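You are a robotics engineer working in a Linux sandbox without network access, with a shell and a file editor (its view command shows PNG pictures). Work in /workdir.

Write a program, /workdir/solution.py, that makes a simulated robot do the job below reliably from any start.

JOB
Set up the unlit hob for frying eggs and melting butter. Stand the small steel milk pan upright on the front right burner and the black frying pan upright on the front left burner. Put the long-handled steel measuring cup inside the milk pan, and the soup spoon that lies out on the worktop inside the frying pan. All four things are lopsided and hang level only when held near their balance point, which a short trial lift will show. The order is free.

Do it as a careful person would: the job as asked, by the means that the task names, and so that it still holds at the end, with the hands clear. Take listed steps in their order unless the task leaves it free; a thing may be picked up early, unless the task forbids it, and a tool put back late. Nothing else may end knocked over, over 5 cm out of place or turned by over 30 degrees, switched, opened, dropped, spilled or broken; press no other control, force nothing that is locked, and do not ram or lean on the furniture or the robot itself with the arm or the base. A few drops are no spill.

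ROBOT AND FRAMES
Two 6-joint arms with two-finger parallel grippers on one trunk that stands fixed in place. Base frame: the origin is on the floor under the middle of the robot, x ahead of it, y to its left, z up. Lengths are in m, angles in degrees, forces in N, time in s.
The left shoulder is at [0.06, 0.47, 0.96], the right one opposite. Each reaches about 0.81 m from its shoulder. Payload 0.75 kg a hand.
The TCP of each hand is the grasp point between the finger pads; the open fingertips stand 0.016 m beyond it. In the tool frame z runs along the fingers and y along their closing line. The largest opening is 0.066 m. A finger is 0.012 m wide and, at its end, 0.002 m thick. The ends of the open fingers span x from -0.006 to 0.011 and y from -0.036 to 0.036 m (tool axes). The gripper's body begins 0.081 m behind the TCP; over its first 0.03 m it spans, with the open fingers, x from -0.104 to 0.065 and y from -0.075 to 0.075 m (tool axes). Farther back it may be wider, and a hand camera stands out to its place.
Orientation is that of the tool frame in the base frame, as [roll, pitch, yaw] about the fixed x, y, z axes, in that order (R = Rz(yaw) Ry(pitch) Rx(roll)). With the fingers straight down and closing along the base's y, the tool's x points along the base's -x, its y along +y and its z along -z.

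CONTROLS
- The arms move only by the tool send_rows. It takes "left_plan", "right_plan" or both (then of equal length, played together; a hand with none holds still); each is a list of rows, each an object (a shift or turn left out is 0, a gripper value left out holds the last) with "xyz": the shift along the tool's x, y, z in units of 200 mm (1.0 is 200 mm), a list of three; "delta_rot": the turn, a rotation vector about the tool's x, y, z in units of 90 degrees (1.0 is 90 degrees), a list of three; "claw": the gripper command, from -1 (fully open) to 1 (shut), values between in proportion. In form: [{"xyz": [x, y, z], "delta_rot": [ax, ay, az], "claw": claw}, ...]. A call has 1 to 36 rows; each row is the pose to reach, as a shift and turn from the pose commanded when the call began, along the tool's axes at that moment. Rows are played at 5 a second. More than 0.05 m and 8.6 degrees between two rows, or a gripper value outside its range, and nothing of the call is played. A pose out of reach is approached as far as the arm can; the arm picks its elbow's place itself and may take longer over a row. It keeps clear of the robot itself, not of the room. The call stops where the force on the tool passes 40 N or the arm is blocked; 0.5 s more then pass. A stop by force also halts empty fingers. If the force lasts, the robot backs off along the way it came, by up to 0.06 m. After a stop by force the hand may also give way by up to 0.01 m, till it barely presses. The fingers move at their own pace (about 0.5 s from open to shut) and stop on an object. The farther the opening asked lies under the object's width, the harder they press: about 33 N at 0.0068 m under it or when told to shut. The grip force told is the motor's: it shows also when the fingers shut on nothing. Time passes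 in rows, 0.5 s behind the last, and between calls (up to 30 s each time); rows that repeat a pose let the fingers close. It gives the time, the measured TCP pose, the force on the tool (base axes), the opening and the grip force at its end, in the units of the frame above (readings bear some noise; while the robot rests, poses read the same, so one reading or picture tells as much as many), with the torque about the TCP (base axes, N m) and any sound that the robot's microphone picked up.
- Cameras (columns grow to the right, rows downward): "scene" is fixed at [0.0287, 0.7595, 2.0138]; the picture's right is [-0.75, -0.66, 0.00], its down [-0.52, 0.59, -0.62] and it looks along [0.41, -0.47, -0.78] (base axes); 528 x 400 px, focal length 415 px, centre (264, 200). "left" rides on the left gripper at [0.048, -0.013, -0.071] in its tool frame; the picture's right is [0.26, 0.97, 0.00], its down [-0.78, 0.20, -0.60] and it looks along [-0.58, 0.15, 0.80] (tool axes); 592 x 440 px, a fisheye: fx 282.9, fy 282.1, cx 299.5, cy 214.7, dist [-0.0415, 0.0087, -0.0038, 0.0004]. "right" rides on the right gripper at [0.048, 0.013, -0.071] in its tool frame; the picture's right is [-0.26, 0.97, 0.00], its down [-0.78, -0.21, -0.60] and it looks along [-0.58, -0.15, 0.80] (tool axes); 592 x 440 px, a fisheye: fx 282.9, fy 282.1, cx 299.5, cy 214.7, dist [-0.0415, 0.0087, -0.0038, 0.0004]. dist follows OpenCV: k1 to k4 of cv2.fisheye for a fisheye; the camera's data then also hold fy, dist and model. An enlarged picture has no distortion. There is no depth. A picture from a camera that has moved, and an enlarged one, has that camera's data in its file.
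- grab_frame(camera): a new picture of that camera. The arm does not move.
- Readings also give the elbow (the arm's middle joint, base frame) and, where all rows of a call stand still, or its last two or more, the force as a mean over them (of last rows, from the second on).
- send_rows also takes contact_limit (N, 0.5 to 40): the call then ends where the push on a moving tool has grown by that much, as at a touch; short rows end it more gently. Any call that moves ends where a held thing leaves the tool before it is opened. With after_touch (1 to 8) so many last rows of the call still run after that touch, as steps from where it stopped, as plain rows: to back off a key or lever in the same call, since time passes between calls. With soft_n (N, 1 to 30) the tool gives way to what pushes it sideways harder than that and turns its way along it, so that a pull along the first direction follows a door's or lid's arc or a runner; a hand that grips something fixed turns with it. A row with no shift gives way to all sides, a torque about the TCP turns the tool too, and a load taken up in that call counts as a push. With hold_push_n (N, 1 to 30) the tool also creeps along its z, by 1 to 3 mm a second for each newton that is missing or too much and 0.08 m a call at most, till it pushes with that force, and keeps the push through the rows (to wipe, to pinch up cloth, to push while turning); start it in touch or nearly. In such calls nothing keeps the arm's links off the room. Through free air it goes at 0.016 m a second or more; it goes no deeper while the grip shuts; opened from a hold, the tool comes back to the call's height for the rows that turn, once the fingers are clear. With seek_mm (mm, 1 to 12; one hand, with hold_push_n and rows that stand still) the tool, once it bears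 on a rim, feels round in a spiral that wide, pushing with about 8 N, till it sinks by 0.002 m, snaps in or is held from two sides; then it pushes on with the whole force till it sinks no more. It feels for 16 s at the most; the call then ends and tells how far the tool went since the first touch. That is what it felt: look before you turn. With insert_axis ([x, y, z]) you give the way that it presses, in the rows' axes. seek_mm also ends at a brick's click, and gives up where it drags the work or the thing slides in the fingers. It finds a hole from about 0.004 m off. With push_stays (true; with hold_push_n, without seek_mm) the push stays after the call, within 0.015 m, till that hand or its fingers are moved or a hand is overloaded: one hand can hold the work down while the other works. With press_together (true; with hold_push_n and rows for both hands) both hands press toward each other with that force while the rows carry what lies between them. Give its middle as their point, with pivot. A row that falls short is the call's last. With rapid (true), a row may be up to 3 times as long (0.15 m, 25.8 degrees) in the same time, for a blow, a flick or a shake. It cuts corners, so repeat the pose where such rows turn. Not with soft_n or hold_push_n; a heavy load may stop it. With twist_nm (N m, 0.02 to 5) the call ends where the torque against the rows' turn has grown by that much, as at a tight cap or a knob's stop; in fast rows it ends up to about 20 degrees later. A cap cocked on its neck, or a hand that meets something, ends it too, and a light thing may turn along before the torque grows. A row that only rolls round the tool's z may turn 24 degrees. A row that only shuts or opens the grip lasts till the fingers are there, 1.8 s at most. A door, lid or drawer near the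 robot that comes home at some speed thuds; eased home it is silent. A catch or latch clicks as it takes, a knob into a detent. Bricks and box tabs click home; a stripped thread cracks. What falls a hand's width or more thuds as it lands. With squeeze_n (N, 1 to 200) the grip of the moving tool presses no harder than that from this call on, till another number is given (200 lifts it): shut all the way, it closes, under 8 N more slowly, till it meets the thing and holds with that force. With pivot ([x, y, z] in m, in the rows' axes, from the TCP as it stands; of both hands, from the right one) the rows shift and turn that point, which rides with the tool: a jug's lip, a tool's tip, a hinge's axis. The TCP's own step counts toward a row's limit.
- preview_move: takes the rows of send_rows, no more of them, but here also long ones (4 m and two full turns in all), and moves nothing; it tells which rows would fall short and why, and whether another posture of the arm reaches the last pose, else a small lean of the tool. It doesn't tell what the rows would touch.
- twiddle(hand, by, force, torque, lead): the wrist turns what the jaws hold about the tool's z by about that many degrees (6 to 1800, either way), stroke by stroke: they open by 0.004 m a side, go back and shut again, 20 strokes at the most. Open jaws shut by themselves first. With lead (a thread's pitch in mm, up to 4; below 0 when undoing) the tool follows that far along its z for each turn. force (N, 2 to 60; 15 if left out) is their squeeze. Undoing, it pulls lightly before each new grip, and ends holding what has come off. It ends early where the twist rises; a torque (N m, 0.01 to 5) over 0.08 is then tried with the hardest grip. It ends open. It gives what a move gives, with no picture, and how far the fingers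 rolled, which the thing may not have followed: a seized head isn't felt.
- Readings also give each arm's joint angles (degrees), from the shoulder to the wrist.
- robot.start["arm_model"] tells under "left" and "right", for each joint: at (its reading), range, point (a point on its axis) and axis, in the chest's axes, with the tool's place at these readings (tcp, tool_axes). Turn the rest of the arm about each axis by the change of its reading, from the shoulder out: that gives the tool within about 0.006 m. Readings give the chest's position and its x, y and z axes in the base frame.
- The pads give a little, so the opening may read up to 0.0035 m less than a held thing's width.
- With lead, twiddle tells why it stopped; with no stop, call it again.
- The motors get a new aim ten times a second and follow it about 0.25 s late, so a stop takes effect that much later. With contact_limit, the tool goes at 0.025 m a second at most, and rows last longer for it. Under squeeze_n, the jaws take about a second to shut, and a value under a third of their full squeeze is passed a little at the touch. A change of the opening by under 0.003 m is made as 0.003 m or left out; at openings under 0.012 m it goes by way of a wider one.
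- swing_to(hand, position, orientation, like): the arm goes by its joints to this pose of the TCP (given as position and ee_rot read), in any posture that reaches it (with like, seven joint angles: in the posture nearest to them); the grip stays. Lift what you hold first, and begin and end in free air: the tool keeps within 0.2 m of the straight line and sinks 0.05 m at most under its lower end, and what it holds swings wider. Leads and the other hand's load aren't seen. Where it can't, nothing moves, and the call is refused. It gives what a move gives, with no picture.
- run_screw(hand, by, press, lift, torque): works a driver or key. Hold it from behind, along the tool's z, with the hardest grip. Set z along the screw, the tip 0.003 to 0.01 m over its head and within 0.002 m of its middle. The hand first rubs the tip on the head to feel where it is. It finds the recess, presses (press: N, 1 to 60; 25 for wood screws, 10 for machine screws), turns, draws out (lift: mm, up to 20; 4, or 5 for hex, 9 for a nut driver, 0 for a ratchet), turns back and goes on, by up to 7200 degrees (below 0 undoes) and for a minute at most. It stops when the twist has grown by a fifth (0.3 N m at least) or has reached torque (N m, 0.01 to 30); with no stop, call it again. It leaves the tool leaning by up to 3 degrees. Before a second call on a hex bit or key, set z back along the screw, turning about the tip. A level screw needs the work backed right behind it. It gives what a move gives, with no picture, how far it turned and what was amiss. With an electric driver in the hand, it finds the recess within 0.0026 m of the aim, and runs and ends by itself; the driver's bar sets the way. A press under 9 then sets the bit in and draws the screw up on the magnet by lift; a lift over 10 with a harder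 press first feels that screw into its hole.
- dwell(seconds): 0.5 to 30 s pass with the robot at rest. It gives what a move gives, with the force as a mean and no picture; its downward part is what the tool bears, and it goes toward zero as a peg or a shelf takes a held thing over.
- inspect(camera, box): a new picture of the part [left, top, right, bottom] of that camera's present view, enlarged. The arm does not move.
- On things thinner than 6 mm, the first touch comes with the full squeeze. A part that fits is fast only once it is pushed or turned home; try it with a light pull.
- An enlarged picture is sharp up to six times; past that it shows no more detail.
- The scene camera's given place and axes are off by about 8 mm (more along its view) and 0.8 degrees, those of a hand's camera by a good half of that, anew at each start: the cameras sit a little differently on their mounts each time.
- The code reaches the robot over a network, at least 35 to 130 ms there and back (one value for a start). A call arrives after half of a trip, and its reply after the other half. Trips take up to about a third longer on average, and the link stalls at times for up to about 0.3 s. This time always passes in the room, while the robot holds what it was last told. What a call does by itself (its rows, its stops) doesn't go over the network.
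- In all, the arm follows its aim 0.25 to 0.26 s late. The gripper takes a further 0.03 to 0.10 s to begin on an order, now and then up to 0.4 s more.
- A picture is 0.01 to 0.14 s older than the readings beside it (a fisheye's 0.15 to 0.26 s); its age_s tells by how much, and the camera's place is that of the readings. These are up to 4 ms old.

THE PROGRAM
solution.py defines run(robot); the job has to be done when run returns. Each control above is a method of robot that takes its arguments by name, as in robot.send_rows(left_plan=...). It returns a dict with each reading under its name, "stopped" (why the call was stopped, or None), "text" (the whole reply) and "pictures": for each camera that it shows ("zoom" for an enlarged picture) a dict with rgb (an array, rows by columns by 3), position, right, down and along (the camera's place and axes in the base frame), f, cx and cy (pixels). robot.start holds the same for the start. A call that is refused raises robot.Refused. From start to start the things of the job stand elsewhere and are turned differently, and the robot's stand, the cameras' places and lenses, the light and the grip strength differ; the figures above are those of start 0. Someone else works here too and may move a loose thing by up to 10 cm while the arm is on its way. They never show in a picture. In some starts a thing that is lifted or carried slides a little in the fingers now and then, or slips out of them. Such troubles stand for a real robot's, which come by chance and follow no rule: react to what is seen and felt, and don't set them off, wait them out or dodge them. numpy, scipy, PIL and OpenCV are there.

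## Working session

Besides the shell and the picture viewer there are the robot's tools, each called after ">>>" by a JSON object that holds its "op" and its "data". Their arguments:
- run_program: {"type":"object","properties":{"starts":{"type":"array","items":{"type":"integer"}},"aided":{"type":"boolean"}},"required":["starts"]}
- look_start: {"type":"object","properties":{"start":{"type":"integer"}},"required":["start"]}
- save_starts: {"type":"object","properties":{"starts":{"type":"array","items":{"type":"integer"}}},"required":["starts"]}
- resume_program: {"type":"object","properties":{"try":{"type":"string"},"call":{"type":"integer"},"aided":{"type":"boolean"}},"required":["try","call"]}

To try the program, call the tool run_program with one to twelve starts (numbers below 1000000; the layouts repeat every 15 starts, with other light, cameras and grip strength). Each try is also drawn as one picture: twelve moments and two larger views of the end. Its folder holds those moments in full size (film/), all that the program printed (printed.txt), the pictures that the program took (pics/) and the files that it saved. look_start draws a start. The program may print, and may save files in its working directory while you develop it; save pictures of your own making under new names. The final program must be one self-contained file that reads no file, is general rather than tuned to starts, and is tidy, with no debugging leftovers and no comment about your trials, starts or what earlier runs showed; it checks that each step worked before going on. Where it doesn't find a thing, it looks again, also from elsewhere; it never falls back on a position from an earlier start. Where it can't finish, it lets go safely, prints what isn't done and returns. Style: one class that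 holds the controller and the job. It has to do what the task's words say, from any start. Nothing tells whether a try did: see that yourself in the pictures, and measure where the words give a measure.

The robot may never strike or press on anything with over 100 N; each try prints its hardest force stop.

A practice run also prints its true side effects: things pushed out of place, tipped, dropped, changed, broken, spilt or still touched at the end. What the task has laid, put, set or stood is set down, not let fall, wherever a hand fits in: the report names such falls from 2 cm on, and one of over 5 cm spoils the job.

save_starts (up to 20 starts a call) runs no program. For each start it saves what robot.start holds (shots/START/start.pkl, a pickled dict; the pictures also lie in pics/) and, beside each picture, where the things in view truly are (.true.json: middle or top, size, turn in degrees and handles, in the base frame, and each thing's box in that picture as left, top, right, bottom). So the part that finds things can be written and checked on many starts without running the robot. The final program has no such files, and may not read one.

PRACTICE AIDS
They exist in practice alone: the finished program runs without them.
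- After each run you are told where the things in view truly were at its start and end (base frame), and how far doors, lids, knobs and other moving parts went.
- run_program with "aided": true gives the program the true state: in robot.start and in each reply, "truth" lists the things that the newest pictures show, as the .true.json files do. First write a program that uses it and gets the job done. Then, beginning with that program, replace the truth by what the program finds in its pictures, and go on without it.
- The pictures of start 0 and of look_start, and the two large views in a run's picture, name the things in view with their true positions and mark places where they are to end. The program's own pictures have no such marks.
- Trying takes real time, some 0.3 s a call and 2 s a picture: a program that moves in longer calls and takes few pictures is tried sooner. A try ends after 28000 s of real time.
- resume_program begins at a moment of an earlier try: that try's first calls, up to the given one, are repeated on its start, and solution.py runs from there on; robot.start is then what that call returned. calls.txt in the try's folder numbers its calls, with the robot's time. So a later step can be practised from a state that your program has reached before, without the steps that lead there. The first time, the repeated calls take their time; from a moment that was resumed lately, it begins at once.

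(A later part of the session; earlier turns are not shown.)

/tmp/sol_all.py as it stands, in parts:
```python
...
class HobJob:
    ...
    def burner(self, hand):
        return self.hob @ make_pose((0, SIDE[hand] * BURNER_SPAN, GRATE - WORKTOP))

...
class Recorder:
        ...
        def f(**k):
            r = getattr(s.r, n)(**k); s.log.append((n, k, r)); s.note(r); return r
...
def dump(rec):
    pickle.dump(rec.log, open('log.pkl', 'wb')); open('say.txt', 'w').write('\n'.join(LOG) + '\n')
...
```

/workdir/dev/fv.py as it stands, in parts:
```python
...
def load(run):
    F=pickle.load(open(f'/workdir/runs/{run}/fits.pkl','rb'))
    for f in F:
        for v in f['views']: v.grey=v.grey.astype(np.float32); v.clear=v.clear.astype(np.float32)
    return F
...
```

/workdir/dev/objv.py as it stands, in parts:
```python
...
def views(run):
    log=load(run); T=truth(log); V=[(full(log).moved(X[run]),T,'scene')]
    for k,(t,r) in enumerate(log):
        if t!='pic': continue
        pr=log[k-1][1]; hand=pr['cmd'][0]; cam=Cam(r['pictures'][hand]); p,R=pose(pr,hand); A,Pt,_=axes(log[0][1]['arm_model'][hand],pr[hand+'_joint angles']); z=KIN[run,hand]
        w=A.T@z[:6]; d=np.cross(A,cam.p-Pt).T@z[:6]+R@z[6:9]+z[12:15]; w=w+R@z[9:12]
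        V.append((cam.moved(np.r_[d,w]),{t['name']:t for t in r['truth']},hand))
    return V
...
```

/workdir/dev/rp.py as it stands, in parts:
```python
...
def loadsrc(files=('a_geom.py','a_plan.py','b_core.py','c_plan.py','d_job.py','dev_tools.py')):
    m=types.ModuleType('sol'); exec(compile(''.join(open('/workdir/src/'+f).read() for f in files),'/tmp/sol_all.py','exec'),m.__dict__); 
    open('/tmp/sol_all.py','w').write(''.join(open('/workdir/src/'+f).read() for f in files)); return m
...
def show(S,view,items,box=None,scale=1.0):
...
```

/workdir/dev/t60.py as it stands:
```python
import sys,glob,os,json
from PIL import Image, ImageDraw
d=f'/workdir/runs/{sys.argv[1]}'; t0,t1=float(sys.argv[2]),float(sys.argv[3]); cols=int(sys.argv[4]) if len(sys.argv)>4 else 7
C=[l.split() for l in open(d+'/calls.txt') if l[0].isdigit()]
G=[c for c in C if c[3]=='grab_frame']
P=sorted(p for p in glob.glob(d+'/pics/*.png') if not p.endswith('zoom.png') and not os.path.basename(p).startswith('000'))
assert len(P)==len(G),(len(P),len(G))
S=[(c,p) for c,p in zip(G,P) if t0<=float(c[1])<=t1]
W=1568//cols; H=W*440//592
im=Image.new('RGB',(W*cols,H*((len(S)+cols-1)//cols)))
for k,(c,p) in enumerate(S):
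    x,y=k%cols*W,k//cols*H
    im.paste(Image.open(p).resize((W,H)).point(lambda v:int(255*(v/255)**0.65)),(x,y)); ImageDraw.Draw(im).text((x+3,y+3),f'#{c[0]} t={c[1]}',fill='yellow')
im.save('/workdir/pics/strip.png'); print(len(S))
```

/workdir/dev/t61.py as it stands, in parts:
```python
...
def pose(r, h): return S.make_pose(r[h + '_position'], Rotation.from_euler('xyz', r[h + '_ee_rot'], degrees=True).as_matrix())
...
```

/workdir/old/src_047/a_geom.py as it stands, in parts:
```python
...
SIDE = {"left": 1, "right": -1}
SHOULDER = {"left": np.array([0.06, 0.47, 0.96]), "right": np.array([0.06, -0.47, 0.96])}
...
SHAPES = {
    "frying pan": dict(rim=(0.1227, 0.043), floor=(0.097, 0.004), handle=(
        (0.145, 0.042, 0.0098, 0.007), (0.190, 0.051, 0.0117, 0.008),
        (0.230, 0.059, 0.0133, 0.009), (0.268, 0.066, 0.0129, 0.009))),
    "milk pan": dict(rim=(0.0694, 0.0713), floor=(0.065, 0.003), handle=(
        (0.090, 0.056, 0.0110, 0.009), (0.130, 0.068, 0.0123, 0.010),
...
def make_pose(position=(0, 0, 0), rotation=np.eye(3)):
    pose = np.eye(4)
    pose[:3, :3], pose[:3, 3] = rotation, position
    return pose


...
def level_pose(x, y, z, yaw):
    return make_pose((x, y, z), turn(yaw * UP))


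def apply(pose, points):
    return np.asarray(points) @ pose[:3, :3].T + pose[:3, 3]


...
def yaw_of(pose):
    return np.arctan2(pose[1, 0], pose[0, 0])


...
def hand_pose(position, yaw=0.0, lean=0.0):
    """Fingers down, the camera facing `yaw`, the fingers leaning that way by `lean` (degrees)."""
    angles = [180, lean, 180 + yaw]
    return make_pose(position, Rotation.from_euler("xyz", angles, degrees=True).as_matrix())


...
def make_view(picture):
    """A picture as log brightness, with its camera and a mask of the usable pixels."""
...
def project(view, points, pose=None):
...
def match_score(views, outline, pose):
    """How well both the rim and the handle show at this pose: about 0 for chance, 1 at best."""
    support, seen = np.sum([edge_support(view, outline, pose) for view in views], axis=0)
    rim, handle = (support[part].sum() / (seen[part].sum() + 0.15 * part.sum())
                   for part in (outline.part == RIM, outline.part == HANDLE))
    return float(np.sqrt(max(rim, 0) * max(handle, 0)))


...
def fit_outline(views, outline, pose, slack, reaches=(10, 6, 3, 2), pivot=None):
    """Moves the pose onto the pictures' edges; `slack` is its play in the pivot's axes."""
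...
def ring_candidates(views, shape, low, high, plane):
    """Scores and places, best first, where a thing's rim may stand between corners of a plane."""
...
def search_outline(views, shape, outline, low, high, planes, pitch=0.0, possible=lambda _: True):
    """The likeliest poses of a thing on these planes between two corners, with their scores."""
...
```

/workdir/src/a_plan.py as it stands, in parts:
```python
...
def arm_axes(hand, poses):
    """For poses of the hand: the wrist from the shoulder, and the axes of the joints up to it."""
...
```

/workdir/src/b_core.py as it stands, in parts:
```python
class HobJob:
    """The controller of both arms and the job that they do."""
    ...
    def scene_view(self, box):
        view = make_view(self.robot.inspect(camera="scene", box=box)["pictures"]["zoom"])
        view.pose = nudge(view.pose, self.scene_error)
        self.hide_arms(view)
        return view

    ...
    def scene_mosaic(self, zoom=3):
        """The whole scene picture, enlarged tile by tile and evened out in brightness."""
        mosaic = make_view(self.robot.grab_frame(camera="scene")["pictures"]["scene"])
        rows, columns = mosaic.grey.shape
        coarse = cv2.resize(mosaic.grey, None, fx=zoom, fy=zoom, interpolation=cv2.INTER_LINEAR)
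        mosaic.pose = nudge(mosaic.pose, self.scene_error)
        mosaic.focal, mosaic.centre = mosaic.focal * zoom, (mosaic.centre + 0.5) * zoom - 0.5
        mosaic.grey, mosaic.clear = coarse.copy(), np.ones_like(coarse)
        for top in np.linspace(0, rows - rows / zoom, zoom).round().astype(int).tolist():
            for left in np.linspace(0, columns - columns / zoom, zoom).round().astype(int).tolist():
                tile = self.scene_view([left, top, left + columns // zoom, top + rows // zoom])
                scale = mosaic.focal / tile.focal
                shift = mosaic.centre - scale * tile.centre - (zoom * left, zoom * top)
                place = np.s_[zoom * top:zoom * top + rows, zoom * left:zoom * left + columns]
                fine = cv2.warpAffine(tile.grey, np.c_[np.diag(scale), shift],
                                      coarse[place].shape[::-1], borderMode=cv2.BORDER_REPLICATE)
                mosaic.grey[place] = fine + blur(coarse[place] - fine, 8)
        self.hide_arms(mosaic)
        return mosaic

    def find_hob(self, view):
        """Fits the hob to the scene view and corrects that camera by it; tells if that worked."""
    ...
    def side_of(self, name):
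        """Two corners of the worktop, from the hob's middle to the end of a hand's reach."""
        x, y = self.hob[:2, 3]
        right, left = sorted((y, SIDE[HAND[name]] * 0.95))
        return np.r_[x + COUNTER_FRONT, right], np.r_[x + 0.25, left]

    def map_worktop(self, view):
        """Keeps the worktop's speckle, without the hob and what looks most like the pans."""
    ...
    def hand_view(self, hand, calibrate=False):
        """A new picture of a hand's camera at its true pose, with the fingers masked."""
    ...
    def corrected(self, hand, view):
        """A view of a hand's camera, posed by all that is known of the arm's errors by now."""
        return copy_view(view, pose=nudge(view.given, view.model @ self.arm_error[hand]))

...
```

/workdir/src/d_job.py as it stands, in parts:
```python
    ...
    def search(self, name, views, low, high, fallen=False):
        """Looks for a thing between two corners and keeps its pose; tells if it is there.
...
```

```bash
cd /workdir && for f in dev/rerun.py dev/rp.py dev/mkreplay.py src/trace.py dev/t61.py dev/t62.py; do echo "=== $f"; cat $f; done; echo; echo === dev_tools; cat src/dev_tools.py
```

```text
=== dev/rerun.py
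from rp import *
import os
S=loadsrc(('a_geom.py','a_plan.py','b_core.py','c_plan.py','d_job.py','dev_tools.py','trace.py'))
r=Replay(sys.argv[1]); rec=S.Recorder(r)
try: S.Traced(rec).run()
except IndexError: print('ran out')
pickle.dump(S.FITS,open(f'/workdir/runs/{sys.argv[1]}/fits.pkl','wb'))
=== dev/rp.py
import sys,time,pickle,types
import numpy as np
def loadsrc(files=('a_geom.py','a_plan.py','b_core.py','c_plan.py','d_job.py','dev_tools.py')):
    m=types.ModuleType('sol'); exec(compile(''.join(open('/workdir/src/'+f).read() for f in files),'/tmp/sol_all.py','exec'),m.__dict__); 
    open('/tmp/sol_all.py','w').write(''.join(open('/workdir/src/'+f).read() for f in files)); return m
class Replay:
    class Refused(Exception): pass
    def __init__(s,run):
        s.log=pickle.load(open(f'/workdir/runs/{run}/log.pkl','rb')); s.start=s.log[0][2]; s.i=1; s.truth={t['name']:t for t in s.start.get('truth',[])}
    def __getattr__(s,n):
        def f(**k):
            while s.log[s.i][0]!=n: s.i+=1
            r=s.log[s.i][2]; s.i+=1
            for t in r.get('truth',[]) or []: s.truth[t['name']]=t
            return r
        return f
def show(S,view,items,box=None,scale=1.0):
    import cv2
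    g=np.exp(view.grey)-12; im=np.clip(255*(np.clip(g,0,None)/255)**0.6,0,255).astype(np.uint8); im=cv2.cvtColor(im,cv2.COLOR_GRAY2BGR)
    im=cv2.resize(im,None,fx=scale,fy=scale,interpolation=cv2.INTER_CUBIC)
    for o,p,col in items:
        if p is None: continue
        px,n,seen=S.silhouette(view,o,p)
        for u,s in zip(px,seen):
            if np.abs(u).max()<5000: cv2.circle(im,tuple(np.round((u+.5)*scale-.5).astype(int)),1,col if s else (255,0,0),-1)
    return im
=== dev/mkreplay.py
# mkreplay.py RUN CALL STEP names : solution.py that replays one call in pieces, printing the truth
import sys,pickle
run,call,step,names=sys.argv[1],int(sys.argv[2]),int(sys.argv[3]),sys.argv[4].split(',')
log=pickle.load(open(f'/workdir/runs/{run}/log.pkl','rb')); n,k,r=log[call]; key=[x for x in k if x.endswith('_plan')][0]
open('/workdir/solution.py','w').write(open('/workdir/src/a_geom.py').read()+f'''
ROWS={k[key]!r}
def run(robot):
    P=[nudge(np.eye(4),np.r_[np.array(r['xyz'])*.2,np.array(r['delta_rot'])*np.pi/2]) for r in ROWS]; cur=np.eye(4); h={key[:-5]!r}
    for i in range(0,len(P),{step}):
        b=P[i:i+{step}]; rows=[dict(xyz=(s[:3]/.2).tolist(),delta_rot=(s[3:]/(np.pi/2)).tolist()) for s in (gap(np.eye(4),np.linalg.inv(cur)@p) for p in b)]; cur=b[-1]
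        r=robot.send_rows(**{{h+'_plan':rows}})
        print(i+len(b),np.round(r[h+'_position'],3).tolist(),r[h+'_grip_width'],r[h+'_contact_force'],[(t['centre'],t['yaw'],t['tilt'],t['foot_top_z'][0]) for t in r['truth'] if any(w in t['name'] for w in {names!r})],r['stopped'] or '')
        if r['stopped']: break
''')
=== src/trace.py

import traceback
class Traced(HobJob):
    depth = 0
    def W(s):
        b = s.robot.truth.get('front left burner')
        if b is None or s.hob is None: return None
        return s.hob @ np.linalg.inv(make_pose([b['top'][0], b['top'][1] - 0.225, WORKTOP]))
    def err(s, name):
        t = s.robot.truth.get(name); W = s.W()
        if t is None or W is None or name not in s.things: return ''
        p = s.things[name]; c = apply(p, np.r_[-np.array(OFF[name][:2]) * (-1 if name == 'soup spoon' else 1), HALF[name]])
        dy = np.degrees(wrap(yaw_of(np.linalg.inv(W) @ p) - np.radians(t['yaw'] + (180 if name == 'soup spoon' else 0))))
        return 'err %s yaw %.1f tilt %.1f/%s truth %s' % (np.round(1000 * (c - apply(W, t['centre'])), 1).tolist(), dy, tilt_of(p), t['tilt'], t['centre'] + [t['yaw']] + t['foot_top_z'])
    def state(s, hand):
        r = s.reading
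        return '#%d t %.0f at %s lag %s F %s open %.4f' % (len(s.robot.log) - 1, r['t'], np.round(s.true_pose(hand)[:3, 3], 4).tolist(), mm(s.lag(hand)), r[hand + '_contact_force'], s.opening(hand))
    def play(s, hand, poses, **k):
        r = HobJob.play(s, hand, poses, **k); say('      play', len(poses), s.state(hand), r or ''); 
        if r: print('STOP', s.reading['t'], r[:70])
        return r
    def let_go(s, hand, opening):
        s.robot.inspect(camera='scene', box=[0, 0, 528, 400])
        for n, t in s.robot.truth.items():
            if HAND.get(n) == hand: say('  before opening', n, t['centre'], t['yaw'], 'tilt', t['tilt'], s.state(hand))
        HobJob.let_go(s, hand, opening)
    def grip(s, hand, opening, rows=2):
        HobJob.grip(s, hand, opening, rows); say('      grip', opening, s.state(hand))
    def plan(s, name):
        p = HobJob.plan(s, name)
        if p is None: say('PLAN', name, None); print('no plan', name); return p
        c = p.grasp.contact
        say('PLAN', name, 'r %.3f az %4.0f tilt %2.0f' % (np.hypot(*c[:2]), np.degrees(np.arctan2(c[1], c[0])), 180 - tilt_of(p.grasp.pose)), 'yaw %4.0f>%4.0f' % (np.degrees(yaw_of(s.things[name])), np.degrees(yaw_of(p.goal))), 'cost %.2f' % p.cost)
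        return p
    def fit_arm(s, hand):
        m, e = s.fixes[hand][-1]; before = e - m @ s.arm_error[hand]; HobJob.fit_arm(s, hand)
        say('    fix', len(s.fixes[hand]), mm(before), 'mount', mm(s.arm_error[hand][6:12]))
    def keep(s, kind, name, views, prior, extra=None):
        small = [SimpleNamespace(**{**vars(v), 'grey': v.grey.astype(np.float16), 'clear': v.clear > 0.5, 'edges': None}) for v in views]
        FITS.append(dict(kind=kind, name=name, views=small, prior=prior, n=len(s.robot.log) - 1, truth=s.robot.truth.get(name), W=s.W(), hand=s.true_pose(HAND[name]), things=dict(s.things), hob=s.hob, extra=extra))
    def glance(s, name, *a):
        v = HobJob.glance(s, name, *a); s.keep('track' if not s.load else 'held' if s.load.name == name else 'still', name, v, s.things[name], s.load and dict(vars(s.load))); return v
FITS = []
SCORES = []
def _wrap_score(f):
    def g(*a):
        v = f(*a); SCORES.append(round(v, 2)); return v
    return g
visible_score = _wrap_score(visible_score)
_so = search_outline
def search_outline(*a, **k):
    r = _so(*a, **k); SCORES.append([round(x[0], 2) for x in r]); return r
def _wrap(n):
    def f(s, *a):
        name = a[0] if a and isinstance(a[0], str) else s.load.name
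        if n in ('reach', 'lift', 'carry', 'set_down', 'look_for', 'try_to_place', 'give_up_load'): say(' >', n, name)
        if n == 'search': s.keep('search', name, a[1] if len(a[1]) < 4 else [], s.things.get(name), a[2:])
        SCORES.clear(); t0 = time.process_time()
        r = getattr(HobJob, n)(s, *a)
        ok = r is None or bool(r)
        say('  <', n, name, 'ok' if ok else 'FAIL', list(SCORES), '#%d' % (len(s.robot.log) - 1), s.err(name), 'slide %.0f droop %s' % (1000 * apply(s.load.held - s.load.gripped, s.load.grasp.contact)[2], np.degrees(s.droop()).round().tolist()) if s.load else '', 'cpu %.1f' % (time.process_time() - t0))
        if not ok and n != 'try_to_place': print('fail', n, name, 't', round(s.reading['t']))
        SCORES.clear()
        return r
    setattr(Traced, n, f)
for n in ('search', 'track', 'firmly_held', 'reach', 'lift', 'carry', 'set_down', 'look_for', 'try_to_place', 'stands_still', 'give_up_load'): _wrap(n)
HALF = {'frying pan': 0.038, 'milk pan': 0.049, 'measuring cup': 0.026, 'soup spoon': 0.009}
def PICK(name, grasps): return grasps
def run(robot):
    rec = Recorder(robot)
    try: Traced(rec).run()
    except Exception: print(traceback.format_exc()[-900:]); say(traceback.format_exc())
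    finally: dump(rec); pickle.dump(FITS, open('fits.pkl', 'wb'))
=== dev/t61.py
import pickle, glob, sys, re, numpy as np
sys.path.insert(0, '/workdir')
import solution as S
from scipy.spatial.transform import Rotation
def pose(r, h): return S.make_pose(r[h + '_position'], Rotation.from_euler('xyz', r[h + '_ee_rot'], degrees=True).as_matrix())
out = []
for f in sorted(glob.glob('/workdir/runs/0*/log.pkl')):
    if int(f.split('/')[-2][:3]) < int(sys.argv[1]): continue
    L = pickle.load(open(f, 'rb')); aim = {h: pose(L[0][2], h) for h in S.SIDE}; top = {h: (0, 0) for h in S.SIDE}; short = 0
    for k, (n, a, r) in enumerate(L[1:], 1):
        if n == 'swing_to': aim[a['hand']] = S.make_pose(a['position'], Rotation.from_euler('xyz', a['orientation'], degrees=True).as_matrix())
        if n == 'send_rows':
            h = 'left' if 'left_plan' in a else 'right'
            P = [aim[h] @ S.nudge(np.eye(4), np.r_[w.get('xyz', [0] * 3), w.get('delta_rot', [0] * 3)] * S.ROW_UNITS) for w in a[h + '_plan']]
            top[h] = max(top[h], (round(float(np.linalg.norm(S.arm_axes(h, np.array(P))[0], axis=-1).max()), 4), k))
            aim[h] = pose(r, h) if r['stopped'] else P[-1]
            short += 'out of reach' in r['text']
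    out.append((max(v[0] for v in top.values()), f.split('/')[-2], top, short))
for o in sorted(out, reverse=True)[:10]: print(o)
print(len(out), np.percentile([o[0] for o in out], [10, 50, 90]))
=== dev/t62.py
import pickle, sys, numpy as np
sys.path.insert(0, '/workdir')
import solution as S
from types import SimpleNamespace
F = pickle.load(open('runs/046_start90/fits.pkl', 'rb'))
st = pickle.load(open('shots/0/start.pkl', 'rb'))
for name in ('milk pan', 'measuring cup'):
    f = [f for f in F if f['name'] == name and f['kind'] == 'track'][0]
    j = S.HobJob(SimpleNamespace(start=st)); j.hob = f['hob']; j.things = dict(f['things'])
    start, hop, cargo = S.raised(j.things[name], 0.02), S.hop_height(name), j.cargo(name); out = []
    for o in sorted(j.options(name), key=lambda o: o.cost)[:150]:
        g, goal = o.grasp, o.goal
        c = o.cost + j.tightness(goal @ g.pose, goal, g.release, cargo)
        if c > 10: continue
        pts = np.r_[S.thing_points(S.SHAPES[name]), S.apply(g.pose, S.hand_points(g.width))]
        way = j.route(start, S.raised(goal, hop), o.spin, pts, cargo)
        eh = max(way[:, 2, 3].max() - goal[2, 3] - hop, 0)
        c += 5 * eh + 2 * S.ramp(eh, 0.05, 0.1) + 2 * j.crowding(np.array([S.apply(p, pts) for p in way]))
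        out.append((round(float(c), 2), 'r %.3f az %.0f tilt %.0f lever %.3f goal yaw %.0f' % (np.hypot(*g.contact[:2]), np.degrees(np.arctan2(g.contact[1], g.contact[0])), 180 - S.tilt_of(g.pose), g.lever, np.degrees(S.yaw_of(goal))), 'dist %.3f strain %.2f' % (np.linalg.norm(S.arm_axes('right', way @ g.pose)[0], axis=-1).max(), S.arm_strain('right', way @ g.pose).max())))
    print(name); [print('  ', o) for o in sorted(out)[:7]]

=== dev_tools


# ======== development only ========
import pickle, time
class Recorder:
    def __init__(s, robot):
        s.r = robot; s.start = robot.start; s.Refused = robot.Refused; s.log = [('start', {}, robot.start)]; s.truth = {}
        s.note(robot.start)
    def note(s, r):
        for t in r.get('truth', []) or []: s.truth[t['name']] = t
    def __getattr__(s, n):
        def f(**k):
            r = getattr(s.r, n)(**k); s.log.append((n, k, r)); s.note(r); return r
        return f
LOG = []
def say(*a):
    LOG.append(' '.join(str(np.round(x, 4).tolist()) if isinstance(x, (np.ndarray, float, np.floating)) else str(x) for x in a))
def dump(rec):
    pickle.dump(rec.log, open('log.pkl', 'wb')); open('say.txt', 'w').write('\n'.join(LOG) + '\n')
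OFF = {'frying pan': (-0.0775, 0, 0), 'milk pan': (-0.075, 0.0035, 0), 'measuring cup': (-0.0425, 0, 0), 'soup spoon': (0.0645, 0, 0)}
def truth_pose(t):
    p = level_pose(*t['centre'][:2], t['foot_top_z'][0], np.radians(t['yaw'])) @ make_pose(OFF[t['name']])
    return p @ level_pose(0, 0, 0, np.pi) if t['name'] == 'soup spoon' else p
def mm(step): return '[' + ' '.join('%.1f' % v for v in step[:3] * 1000) + ' | ' + ' '.join('%.1f' % v for v in np.degrees(step[3:])) + ']'
def wrap(angle):
    return (angle + np.pi) % (2 * np.pi) - np.pi
```

```bash
cd /workdir && python3 - <<'E'
from PIL import Image
import glob
d='runs/047_start101/pics/'
fs=sorted(glob.glob(d+'*.png'))
print([f.split('/')[-1] for f in fs if 88<=int(f.split('/')[-1][:3])<=112 or int(f.split('/')[-1][:3])>=262])
E
```

```text
['093_left.png', '094_zoom.png', '101_left.png', '102_zoom.png', '108_left.png', '111_left.png', '112_zoom.png', '263_right.png', '264_zoom.png', '266_right.png', '267_zoom.png', '268_right.png', '269_zoom.png', '283_right.png', '284_zoom.png', '288_zoom.png', '290_zoom.png', '291_zoom.png', '296_left.png', '298_left.png', '299_zoom.png', '304_left.png', '305_zoom.png', '313_left.png', '314_zoom.png', '339_left.png', '340_zoom.png', '348_left.png', '349_zoom.png', '354_zoom.png', '355_zoom.png', '356_zoom.png', '357_zoom.png']
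```

```bash
cd /workdir && cat > dev/offl.py <<'E'
"""Feeds the pictures of an unaided try to the job's perception."""
import sys, glob, json, os, numpy as np
from types import SimpleNamespace
from PIL import Image
from scipy.spatial.transform import Rotation
from rp import *
S = loadsrc(('a_geom.py','a_plan.py','b_core.py','c_plan.py','d_job.py'))
def pic(p):
    d = json.load(open(p[:-4] + '.json')); d['rgb'] = np.array(Image.open(p).convert('RGB')); return d
def mount(hand):
    s = S.SIDE[hand]
    u, _, vt = np.linalg.svd(np.array([[0.26*s, 0.97, 0], [-0.78, 0.205*s, -0.6], [-0.58, 0.15*s, 0.8]]).T)
    return S.make_pose((0.048, -0.013*s, -0.071), u @ vt)
class Fake:
    def __init__(s, run):
        d = f'/workdir/runs/{run}'
        C = [l.split() for l in open(d + '/calls.txt') if l[0].isdigit()]
        P = sorted(p for p in glob.glob(d + '/pics/*.png') if not os.path.basename(p).startswith('000'))
        C = [c for c in C if c[3] in ('grab_frame', 'inspect')]; assert len(C) == len(P)
        s.files = {int(c[0]): p for c, p in zip(C, P)}; s.order = sorted(s.files); s.k = 0
        s.start = dict(pictures=dict(scene=pic(d + '/pics/000_scene.png')))
        for h in S.SIDE: s.put(h, S.hand_pose((-0.29, S.SIDE[h] * 0.34, 1.17), -160 * S.SIDE[h]))
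    def put(s, h, pose, opening=0.066):
        w, _, fore, _ = S.arm_axes(h, pose)
        s.start.update({h + '_position': pose[:3, 3], h + '_ee_rot': Rotation.from_matrix(pose[:3, :3]).as_euler('xyz', degrees=True), h + '_grip_width': opening, h + '_elbow': S.SHOULDER[h] + w - S.ARM_LINK * fore})
    def seek(s, call): s.k = s.order.index(call)
    def next(s): s.k += 1; return s.files[s.order[s.k - 1]]
    def grab_frame(s, camera):
        p = s.next(); assert camera in p, p; d = pic(p)
        if camera != 'scene': s.put(camera, S.make_view(d).pose @ np.linalg.inv(mount(camera)), getattr(s, 'opening', 0.066))
        return dict(pictures={camera: d})
    def inspect(s, camera, box):
        p = s.next(); assert 'zoom' in p, p; return dict(pictures=dict(zoom=pic(p)))
def begin(run):
    r = Fake(run); j = S.HobJob(r); scene = j.scene_mosaic(); assert j.find_hob(scene); j.map_worktop(scene)
    return r, j, scene
E
cat > dev/t63.py <<'E'
from offl import *
import cv2, pickle
r, j, scene = begin('047_start101')
v0 = [j.hand_view('left', True) for _ in range(5)]; v0 = [j.corrected('left', v) for v in v0]
name = 'soup spoon'; o = j.outlines[name]
def rep(tag, views, low, high):
    fits = S.search_outline(views, S.SHAPES[name], o, low, high, [S.make_pose(S.WORKTOP * S.UP)], possible=j.has_footing)
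    print(tag, [(round(s, 2), np.round(p[:2, 3], 3).tolist(), round(np.degrees(S.yaw_of(p)))) for s, p in fits]); return max(fits, key=lambda f: f[0])[1]
p0 = rep('first', v0 + [scene], *j.side_of(name))
r.seek(95); v1 = [j.hand_view('left', True) for _ in range(2)] + [j.scene_view(None)]
p1 = rep('around', v1, p0[:2, 3] - .15, p0[:2, 3] + .15)
r.seek(100); v2 = [j.hand_view('left', True) for _ in range(5)]; v2 = [j.corrected('left', v) for v in v2]
r.put('left', S.hand_pose((-0.29, 0.34, 1.17), -160)); v2.append(j.scene_mosaic())
p2 = rep('survey', v2, *j.side_of(name))
k = [c for c in r.order if c >= 266][0]; r.seek(k); v3 = [j.hand_view('left', True) for _ in range(2)] + [j.scene_view(None)]
p3 = rep('again', v3, p0[:2, 3] - .15, p0[:2, 3] + .15)
for tag, vs in (('around', v1), ('survey', v2), ('again', v3)):
    p = S.fit_outline(vs, o, p3, S.RESTING, (4, 2.5, 2)); q = S.fit_outline(vs, o, p3, S.LEANING)
    print(tag, 'from the last fit', round(S.match_score(vs, o, p), 2), [round(S.match_score([v], o, p), 2) for v in vs], 'leaning', round(S.match_score(vs, o, q), 2), np.degrees(Rotation.from_matrix(q[:3, :3]).as_euler('xyz')).round())
    print('  rings', [(round(float(s), 2), np.round(pl[:2, 3], 3).tolist()) for s, pl in S.ring_candidates(vs, S.SHAPES[name], p0[:2, 3] - .15, p0[:2, 3] + .15, S.make_pose(S.WORKTOP * S.UP))[:10]])
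tiles = []
for v in v1 + v2 + v3:
    c = S.project(v, S.apply(p3, [0.06, 0, 0.01])); im = show(S, v, [(o, p3, (0, 255, 0))], scale=2.5)
    im = cv2.copyMakeBorder(im, 600, 600, 600, 600, cv2.BORDER_CONSTANT); x, y = np.clip((c * 2.5).astype(int) + 600, 200, np.array(im.shape[1::-1]) - 200)
    tiles.append(im[y - 190:y + 190, x - 190:x + 190])
cv2.imwrite('/workdir/pics/t63.png', np.vstack([np.hstack(tiles[k:k + 4]) for k in (0, 4, 8)]))
pickle.dump(dict(v1=v1, v2=v2, v3=v3, p0=p0, p3=p3, hob=j.hob), open('/tmp/s101.pkl', 'wb'))
E
cd dev && time python3 t63.py
```

```text
first [(0.57, [0.356, 0.502], 104), (0.23, [0.437, 0.016], 0), (0.24, [0.442, 0.087], 24)]
around [(0.37, [0.433, 0.471], 103), (0.28, [0.438, 0.426], 99), (0.19, [0.319, 0.554], -102)]
survey [(0.37, [0.439, 0.476], 107), (0.28, [0.794, 0.337], -160), (0.23, [0.77, 0.836], 156)]
again [(0.37, [0.437, 0.472], 105), (0.27, [0.439, 0.427], 99), (0.22, [0.321, 0.554], -104)]
around from the last fit 0.36 [0.2, 0.39, 0.27] leaning 0.52 [ 16.   2. 103.]
  rings [(0.29, [0.434, 0.47]), (0.24, [0.438, 0.426]), (0.23, [0.39, 0.456]), (0.21, [0.328, 0.374]), (0.2, [0.328, 0.486]), (0.2, [0.32, 0.554]), (0.2, [0.412, 0.604]), (0.19, [0.318, 0.466]), (0.19, [0.338, 0.384]), (0.19, [0.456, 0.382])]
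survey from the last fit 0.37 [0.0, 0.0, 0.28, 0.0, 0.48, 0.31] leaning 0.46 [ 17.  -1. 104.]
  rings [(0.27, [0.438, 0.474]), (0.2, [0.324, 0.538]), (0.2, [0.224, 0.354]), (0.17, [0.338, 0.454]), (0.17, [0.33, 0.584]), (0.16, [0.43, 0.588]), (0.15, [0.388, 0.56]), (0.15, [0.326, 0.574]), (0.15, [0.328, 0.468]), (0.15, [0.258, 0.63])]
again from the last fit 0.39 [0.13, 0.43, 0.31] leaning 0.58 [ 16.   1. 104.]
  rings [(0.29, [0.436, 0.47]), (0.24, [0.438, 0.428]), (0.22, [0.39, 0.456]), (0.2, [0.324, 0.478]), (0.2, [0.322, 0.554]), (0.19, [0.326, 0.374]), (0.19, [0.324, 0.466]), (0.19, [0.456, 0.382]), (0.19, [0.426, 0.576]), (0.18, [0.414, 0.604])]
real	0m16.810s
user	0m16.036s
sys	0m1.130s
```

View /workdir/pics/t63.png

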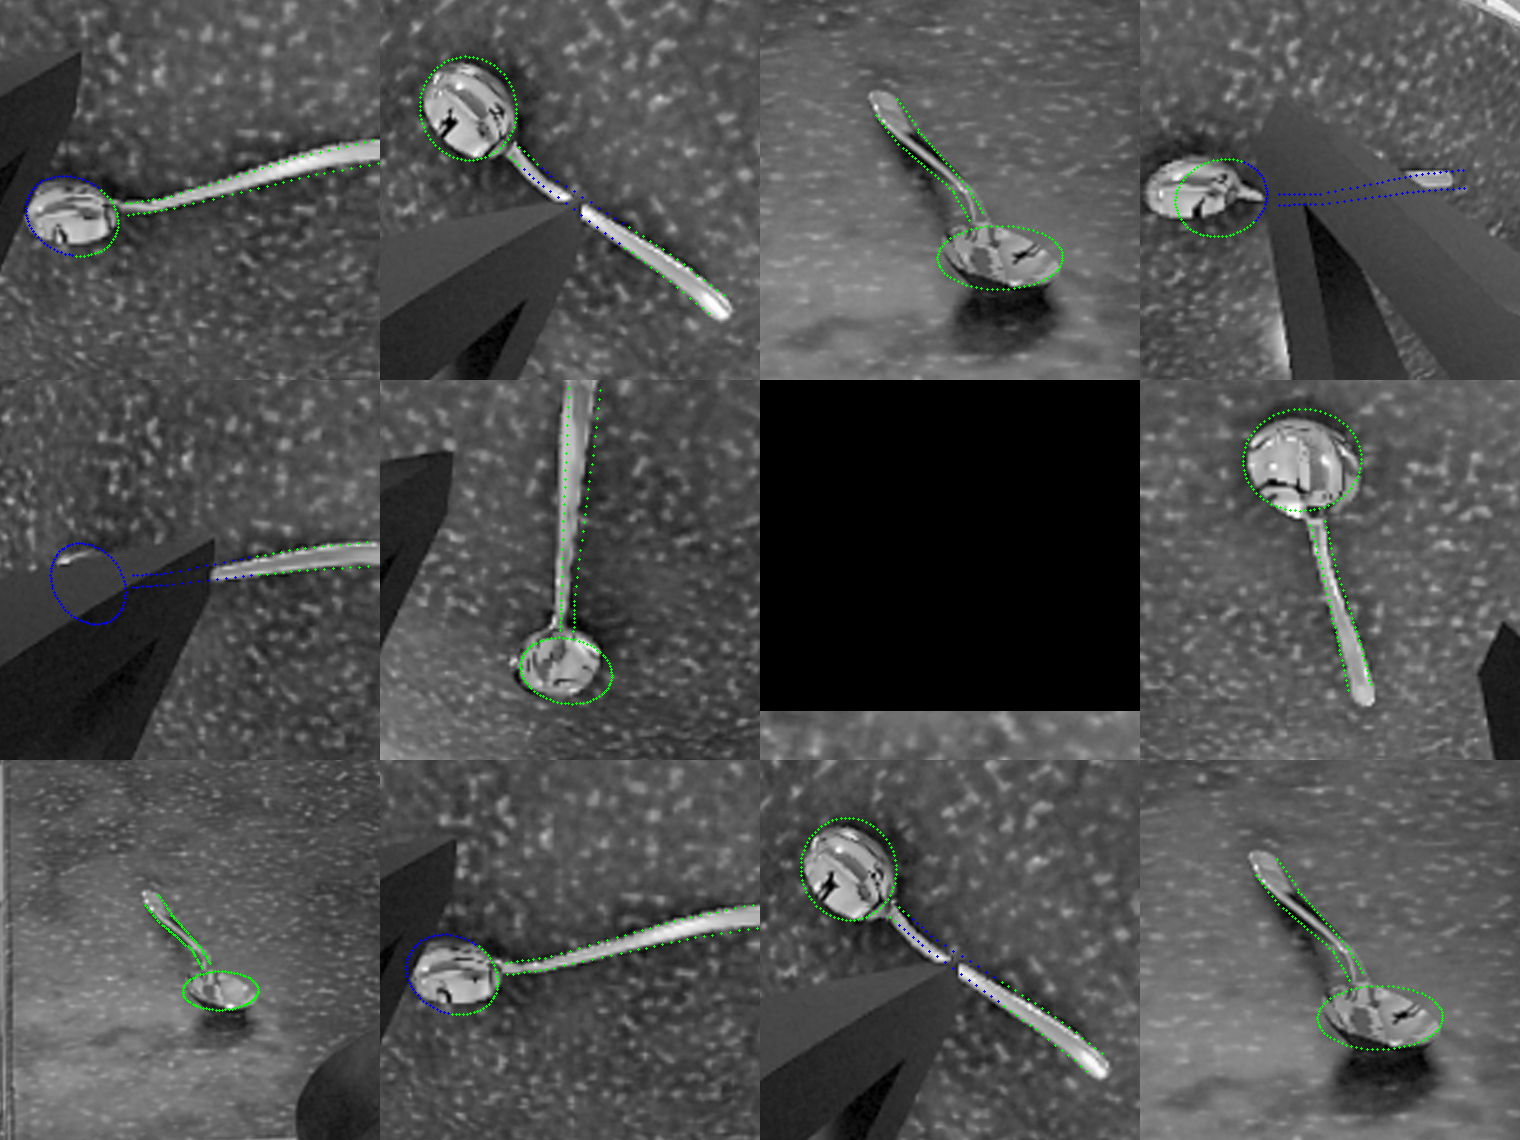

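```bash
cd /workdir && python3 dev/t60.py 047_start101 236 320 7; sed -n 262,300p runs/047_start101/calls.txt | tr '\n' ';'; grep -h "search soup spoon" runs/0[23]*/say.txt runs/04*/say.txt | sed 's/#.*tilt/ tilt/' | cut -c1-220 | awk '{print}' | head -90
```

```text
6
262 240.7 s inspect;263 241.8 s send_rows;264 244.1 s swing_to;265 246.1 s swing_to;266 248.1 s send_rows;267 248.2 s grab_frame;268 251.3 s send_rows;269 251.4 s grab_frame;270 251.8 s inspect;271 260.6 s send_rows;272 266.3 s send_rows;273 267.2 s send_rows;274 267.3 s grab_frame;275 267.4 s inspect;276 268.6 s send_rows;277 269.4 s send_rows;278 270.1 s send_rows;279 270.9 s send_rows;280 272.0 s send_rows;281 272.8 s send_rows;282 273.5 s send_rows;283 273.6 s grab_frame;284 273.6 s inspect;285 274.7 s send_rows;286 275.4 s send_rows;287 276.2 s send_rows;288 276.9 s send_rows;289 277.7 s send_rows;290 278.4 s send_rows;291 279.2 s send_rows;292 280.7 s send_rows;293 281.9 s send_rows;294 282.6 s send_rows;295 284.5 s send_rows;296 285.6 s send_rows;297 286.8 s send_rows;298 287.9 s send_rows;299 289.1 s send_rows;300 290.5 s send_rows;  < search soup spoon ok [[0.48, 0.38, 0.34], [0.38, 0.36, 0.34]]  tilt 0.0/17 truth [0.366, 0.562, 0.919, 86.0, 0.903, 0.936]  cpu 4.7
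  < search soup spoon ok [[0.5, 0.22, 0.19], [0.26, 0.21, 0.19], [0.31, 0.21, 0.22], [0.56, 0.56, 0.56, 0.56, 0.56, 0.56, 0.56]]  tilt 14.9/17 truth [0.371, 0.532, 0.919, 78.0, 0.903, 0.936]  cpu 8.3
  < search soup spoon ok [[0.58, 0.32, 0.24], [0.29, 0.26, 0.25], [0.28, 0.25, 0.23]]  tilt 0.0/2 truth [0.457, 0.347, 0.919, 28.0, 0.909, 0.929]  cpu 2.9
  < search soup spoon ok [[0.6, 0.27, 0.23], [0.29, 0.3, 0.25], [0.27, 0.24, 0.23]]  tilt 0.0/0 truth [0.459, 0.347, 0.919, 29.0, 0.91, 0.928]  cpu 2.8
  < search soup spoon ok [[0.59, 0.23, 0.23], [0.33, 0.25, 0.21], [0.22, 0.22, 0.21]]  tilt 0.0/4 truth [0.459, 0.347, 0.919, 28.0, 0.908, 0.93]  cpu 2.7
  < search soup spoon ok [[0.59, 0.29, 0.26], [0.3, 0.29, 0.2], [0.27, 0.26, 0.25]]  tilt 0.0/4 truth [0.461, 0.347, 0.919, 28.0, 0.908, 0.93]  cpu 2.9
  < search soup spoon ok [[0.4, 0.25, 0.27], [0.31, 0.24, 0.29], [0.27, 0.2, 0.2], [0.43, 0.3, 0.5, 0.5, 0.32, 0.24, 0.5]]  tilt 13.0/17 truth [0.464, 0.344, 0.919, 29.0, 0.903, 0.936]  cpu 8.0
  < search soup spoon ok [[0.38, 0.28, 0.25], [0.29, 0.28, 0.27], [0.26, 0.2, 0.21], [0.43, 0.42, 0.41, 0.28, 0.47, 0.33, 0.38]]  tilt 13.1/17 truth [0.464, 0.344, 0.919, 29.0, 0.903, 0.936]  cpu 8.4
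  < search soup spoon ok [[0.47, 0.4, 0.39], [0.31, 0.34, 0.29]]  tilt 0.0/17 truth [0.366, 0.562, 0.919, 86.0, 0.903, 0.936]  cpu 4.0
  < search soup spoon ok [[0.5, 0.24, 0.23], [0.27, 0.2, 0.2], [0.39, 0.24, 0.16], [0.57, 0.57, 0.57, 0.57, 0.57, 0.57, 0.57]]  tilt 16.4/13 truth [0.364, 0.534, 0.919, 77.0, 0.904, 0.934]  cpu 8.5
  < search soup spoon ok [[0.67, 0.28, 0.25], [0.5, 0.44, 0.39]]  tilt 0.0/0 truth [0.341, 0.67, 0.919, -90.0, 0.91, 0.928]  cpu 5.1
  < search soup spoon ok [[0.6, 0.22, 0.3], [0.47, 0.44, 0.44]]  tilt 0.0/0 truth [0.298, 0.609, 0.919, -79.0, 0.91, 0.928]  cpu 5.1
  < search soup spoon ok [[0.74, 0.28, 0.27], [], [0.25]]  tilt 0.0/0 truth [0.307, 0.554, 0.919, -79.0, 0.91, 0.928]  cpu 1.3
  < search soup spoon ok [[], [0.51, 0.43, 0.36], [0.5, 0.29, 0.26], [0.54, 0.44, 0.44, 0.54, 0.54, 0.45, 0.54]]  tilt 13.7/13 truth [0.531, 0.188, 0.971, -9.0, 0.956, 0.986]  cpu 8.7
  < search soup spoon ok [[0.73, 0.27, 0.3], [0.37, 0.4, 0.38]]  tilt 0.0/0 truth [0.351, 0.702, 0.919, -72.0, 0.91, 0.928]  cpu 5.0
  < search soup spoon ok [[0.75, 0.22, 0.24], [0.46, 0.48, 0.44]]  tilt 0.0/0 truth [0.298, 0.609, 0.919, -79.0, 0.91, 0.928]  cpu 5.2
  < search soup spoon ok [[0.63, 0.26, 0.29], [0.44, 0.46, 0.43]]  tilt 0.0/0 truth [0.298, 0.609, 0.919, -79.0, 0.91, 0.928]  cpu 4.6
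  < search soup spoon ok [[0.69, 0.31, 0.32], [0.43, 0.39, 0.37]]  tilt 0.0/0 truth [0.341, 0.562, 0.919, -77.0, 0.91, 0.928]  cpu 4.6
  < search soup spoon ok [[0.73, 0.32, 0.3], [0.42, 0.4, 0.38]]  tilt 0.0/0 truth [0.351, 0.702, 0.919, -72.0, 0.91, 0.928]  cpu 4.5
  < search soup spoon ok [[0.72, 0.28, 0.28], [0.45, 0.36, 0.37]]  tilt 0.0/0 truth [0.348, 0.62, 0.919, 85.0, 0.91, 0.928]  cpu 4.5
  < search soup spoon ok [[0.64, 0.34, 0.29], [0.42, 0.39, 0.39]]  tilt 0.0/0 truth [0.356, 0.671, 0.919, 103.0, 0.91, 0.928]  cpu 4.7
  < search soup spoon ok [[0.62, 0.27, 0.28], [0.45, 0.46, 0.45]]  tilt 0.0/0 truth [0.298, 0.609, 0.919, -79.0, 0.91, 0.928]  cpu 4.5
  < search soup spoon ok [[0.72, 0.33, 0.3], [0.39, 0.4, 0.39]]  tilt 0.0/0 truth [0.309, 0.73, 0.919, 110.0, 0.91, 0.928]  cpu 4.3
  < search soup spoon ok [[0.73, 0.34, 0.26], [0.44, 0.41, 0.39]]  tilt 0.0/0 truth [0.351, 0.702, 0.919, -72.0, 0.91, 0.928]  cpu 4.3
  < search soup spoon ok [[0.7, 0.32, 0.28], [0.43, 0.36, 0.36]]  tilt 0.0/0 truth [0.348, 0.62, 0.919, 85.0, 0.91, 0.928]  cpu 4.6
  < search soup spoon ok [[0.7, 0.32, 0.27], [0.37, 0.32, 0.37]]  tilt 0.0/0 truth [0.37, 0.6, 0.919, 0.0, 0.91, 0.928]  cpu 4.5
  < search soup spoon ok [[0.71, 0.26, 0.19], [0.44, 0.41, 0.4]]  tilt 0.0/0 truth [0.42, 0.6, 0.919, 0.0, 0.91, 0.928]  cpu 4.5
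  < search soup spoon ok [[0.7, 0.17, 0.21], [0.48, 0.42, 0.38]]  tilt 0.0/0 truth [0.372, 0.644, 0.919, -90.0, 0.91, 0.928]  cpu 4.7
  < search soup spoon ok [[0.73, 0.35, 0.28], [0.43, 0.39, 0.37]]  tilt 0.0/0 truth [0.348, 0.62, 0.919, 85.0, 0.91, 0.928]  cpu 4.5
  < search soup spoon ok [[0.7, 0.29, 0.27], [], []]  tilt 0.0/0 truth [0.367, 0.53, 0.919, 86.0, 0.91, 0.928]  cpu 1.1
  < search soup spoon ok [[0.66, 0.33, 0.26], [], [0.48, 0.0, 0.45]]  tilt 0.0/13 truth [0.319, 0.528, 0.919, 98.0, 0.904, 0.934]  cpu 1.6
  < search soup spoon ok [[0.71, 0.25, 0.2], [0.41, 0.36, 0.36]]  tilt 0.0/0 truth [0.42, 0.6, 0.919, 0.0, 0.91, 0.928]  cpu 4.6
  < search soup spoon ok [[0.75, 0.35, 0.28], [0.43, 0.38, 0.38]]  tilt 0.0/0 truth [0.348, 0.62, 0.919, 85.0, 0.91, 0.928]  cpu 4.5
  < search soup spoon ok [[0.62, 0.32, 0.3], [0.39, 0.37, 0.37]]  tilt 0.0/0 truth [0.598, 0.754, 0.919, -107.0, 0.91, 0.928]  cpu 4.3
```

```bash
cd /workdir && grep -n "def search_outline" -A 20 src/a_geom.py; ls runs | sed 's/_start.*//' | uniq -c | tail -16; ls runs/0[234]*/fits.pkl | wc -l; nproc
cat > dev/t64.py <<'E'
"""Collects spoon searches of unaided tries, as views."""
from offl import *
import re, pickle
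run = sys.argv[1]
C = [l.split() for l in open(f'/workdir/runs/{run}/calls.txt') if l[0].isdigit()]
s = ''.join({'send_rows':'r','grab_frame':'g','inspect':'i','swing_to':'s'}.get(c[3],'?') for c in C)
r, j, scene = begin(run); name = 'soup spoon'; out = []
v0 = [j.hand_view('left', True) for _ in range(5)]; v0 = [j.corrected('left', v) for v in v0] + [scene]
j.search('frying pan', v0, *j.side_of('frying pan')); j.search(name, v0, *j.side_of(name))
out.append(dict(tag=run + ' first', views=v0, box=j.side_of(name), fallen=False, hob=j.hob, things={k: v for k, v in j.things.items() if k != name}))
for m in re.finditer(r'rgr+gi', s):
    call = int(C[m.start() + 1][0])
    if 'left' not in r.files[call]: continue
    r.seek(call); vs = [j.hand_view('left', True) for _ in range(2)] + [j.scene_view(None)]
    spot = j.things[name][:2, 3]
    out.append(dict(tag=f'{run} #{call}', views=vs, box=(spot - .15, spot + .15), fallen=True, hob=j.hob, things={name: j.things[name], 'frying pan': j.burner('left') @ S.level_pose(0, 0, 0, np.pi / 2)}))
for o in out:
    o['views'] = [SimpleNamespace(**{**vars(v), 'grey': v.grey.astype(np.float16), 'clear': v.clear > 0.5, 'edges': None}) for v in o['views']]
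os.makedirs('/tmp/sp', exist_ok=True); pickle.dump(out, open(f'/tmp/sp/{run}.pkl', 'wb')); print(run, len(out))
E
cd dev && ls ../runs | grep -E '^(037|047)_' | OMP_NUM_THREADS=1 xargs -P 4 -n 1 python3 t64.py 2>&1 | tail -30
```

```text
448:def search_outline(views, shape, outline, low, high, planes, pitch=0.0, possible=lambda _: True):
449-    """The likeliest poses of a thing on these planes between two corners, with their scores."""
450-    rings = [ring for plane in planes for ring in ring_candidates(views, shape, low, high, plane)
451-             if possible(ring[1])]
452-    rings.sort(key=lambda ring: -ring[0])
453-    guesses = [point_handle(views, outline, place, pitch)
454-               for _, place in rings[:8 + len(planes) // 3]]
455-    guesses.sort(key=lambda pose: -match_score(views, outline, pose))
456-    fits = []
457-    for guess in guesses[:3 + len(planes) // 15]:
458-        if tilt_of(guess) < 1:
459-            pose, handicap = fit_outline(views, outline, guess, RESTING, (4, 2.5, 2)), 0.0
460-        else:
461-            pose, handicap = fit_outline(views, outline, guess, LEANING), 0.06
462-        fits.append((match_score(views, outline, pose) - handicap, pose))
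463-    return fits
464-
465-
466-def spot_hob(view, bars, scale):
467-    """The pose at which the hob's bars, enlarged by `scale`, best cover a view's dark ridges."""
468-    step, corner, size, half = 0.004, np.array([-0.1, -0.8]), (330, 400), 105
      4 032
      6 033
     12 034
      3 035
      2 036
     12 037
      1 038
      1 039
      1 040
      1 041
      1 042
      1 043
      1 044
      1 045
      1 046
     12 047
26
2
037_start88 1
037_start87 2
037_start86 1
037_start85 1
037_start92 1
037_start89 2
037_start90 1
037_start91 1
037_start93 1
037_start95 1
037_start94 2
037_start96 2
047_start100 1
047_start101 3
047_start103 1
047_start102 3
047_start104 2
047_start106 2
047_start105 1
047_start107 2
047_start97 2
047_start98 1
047_start99 1
047_start108 2
```

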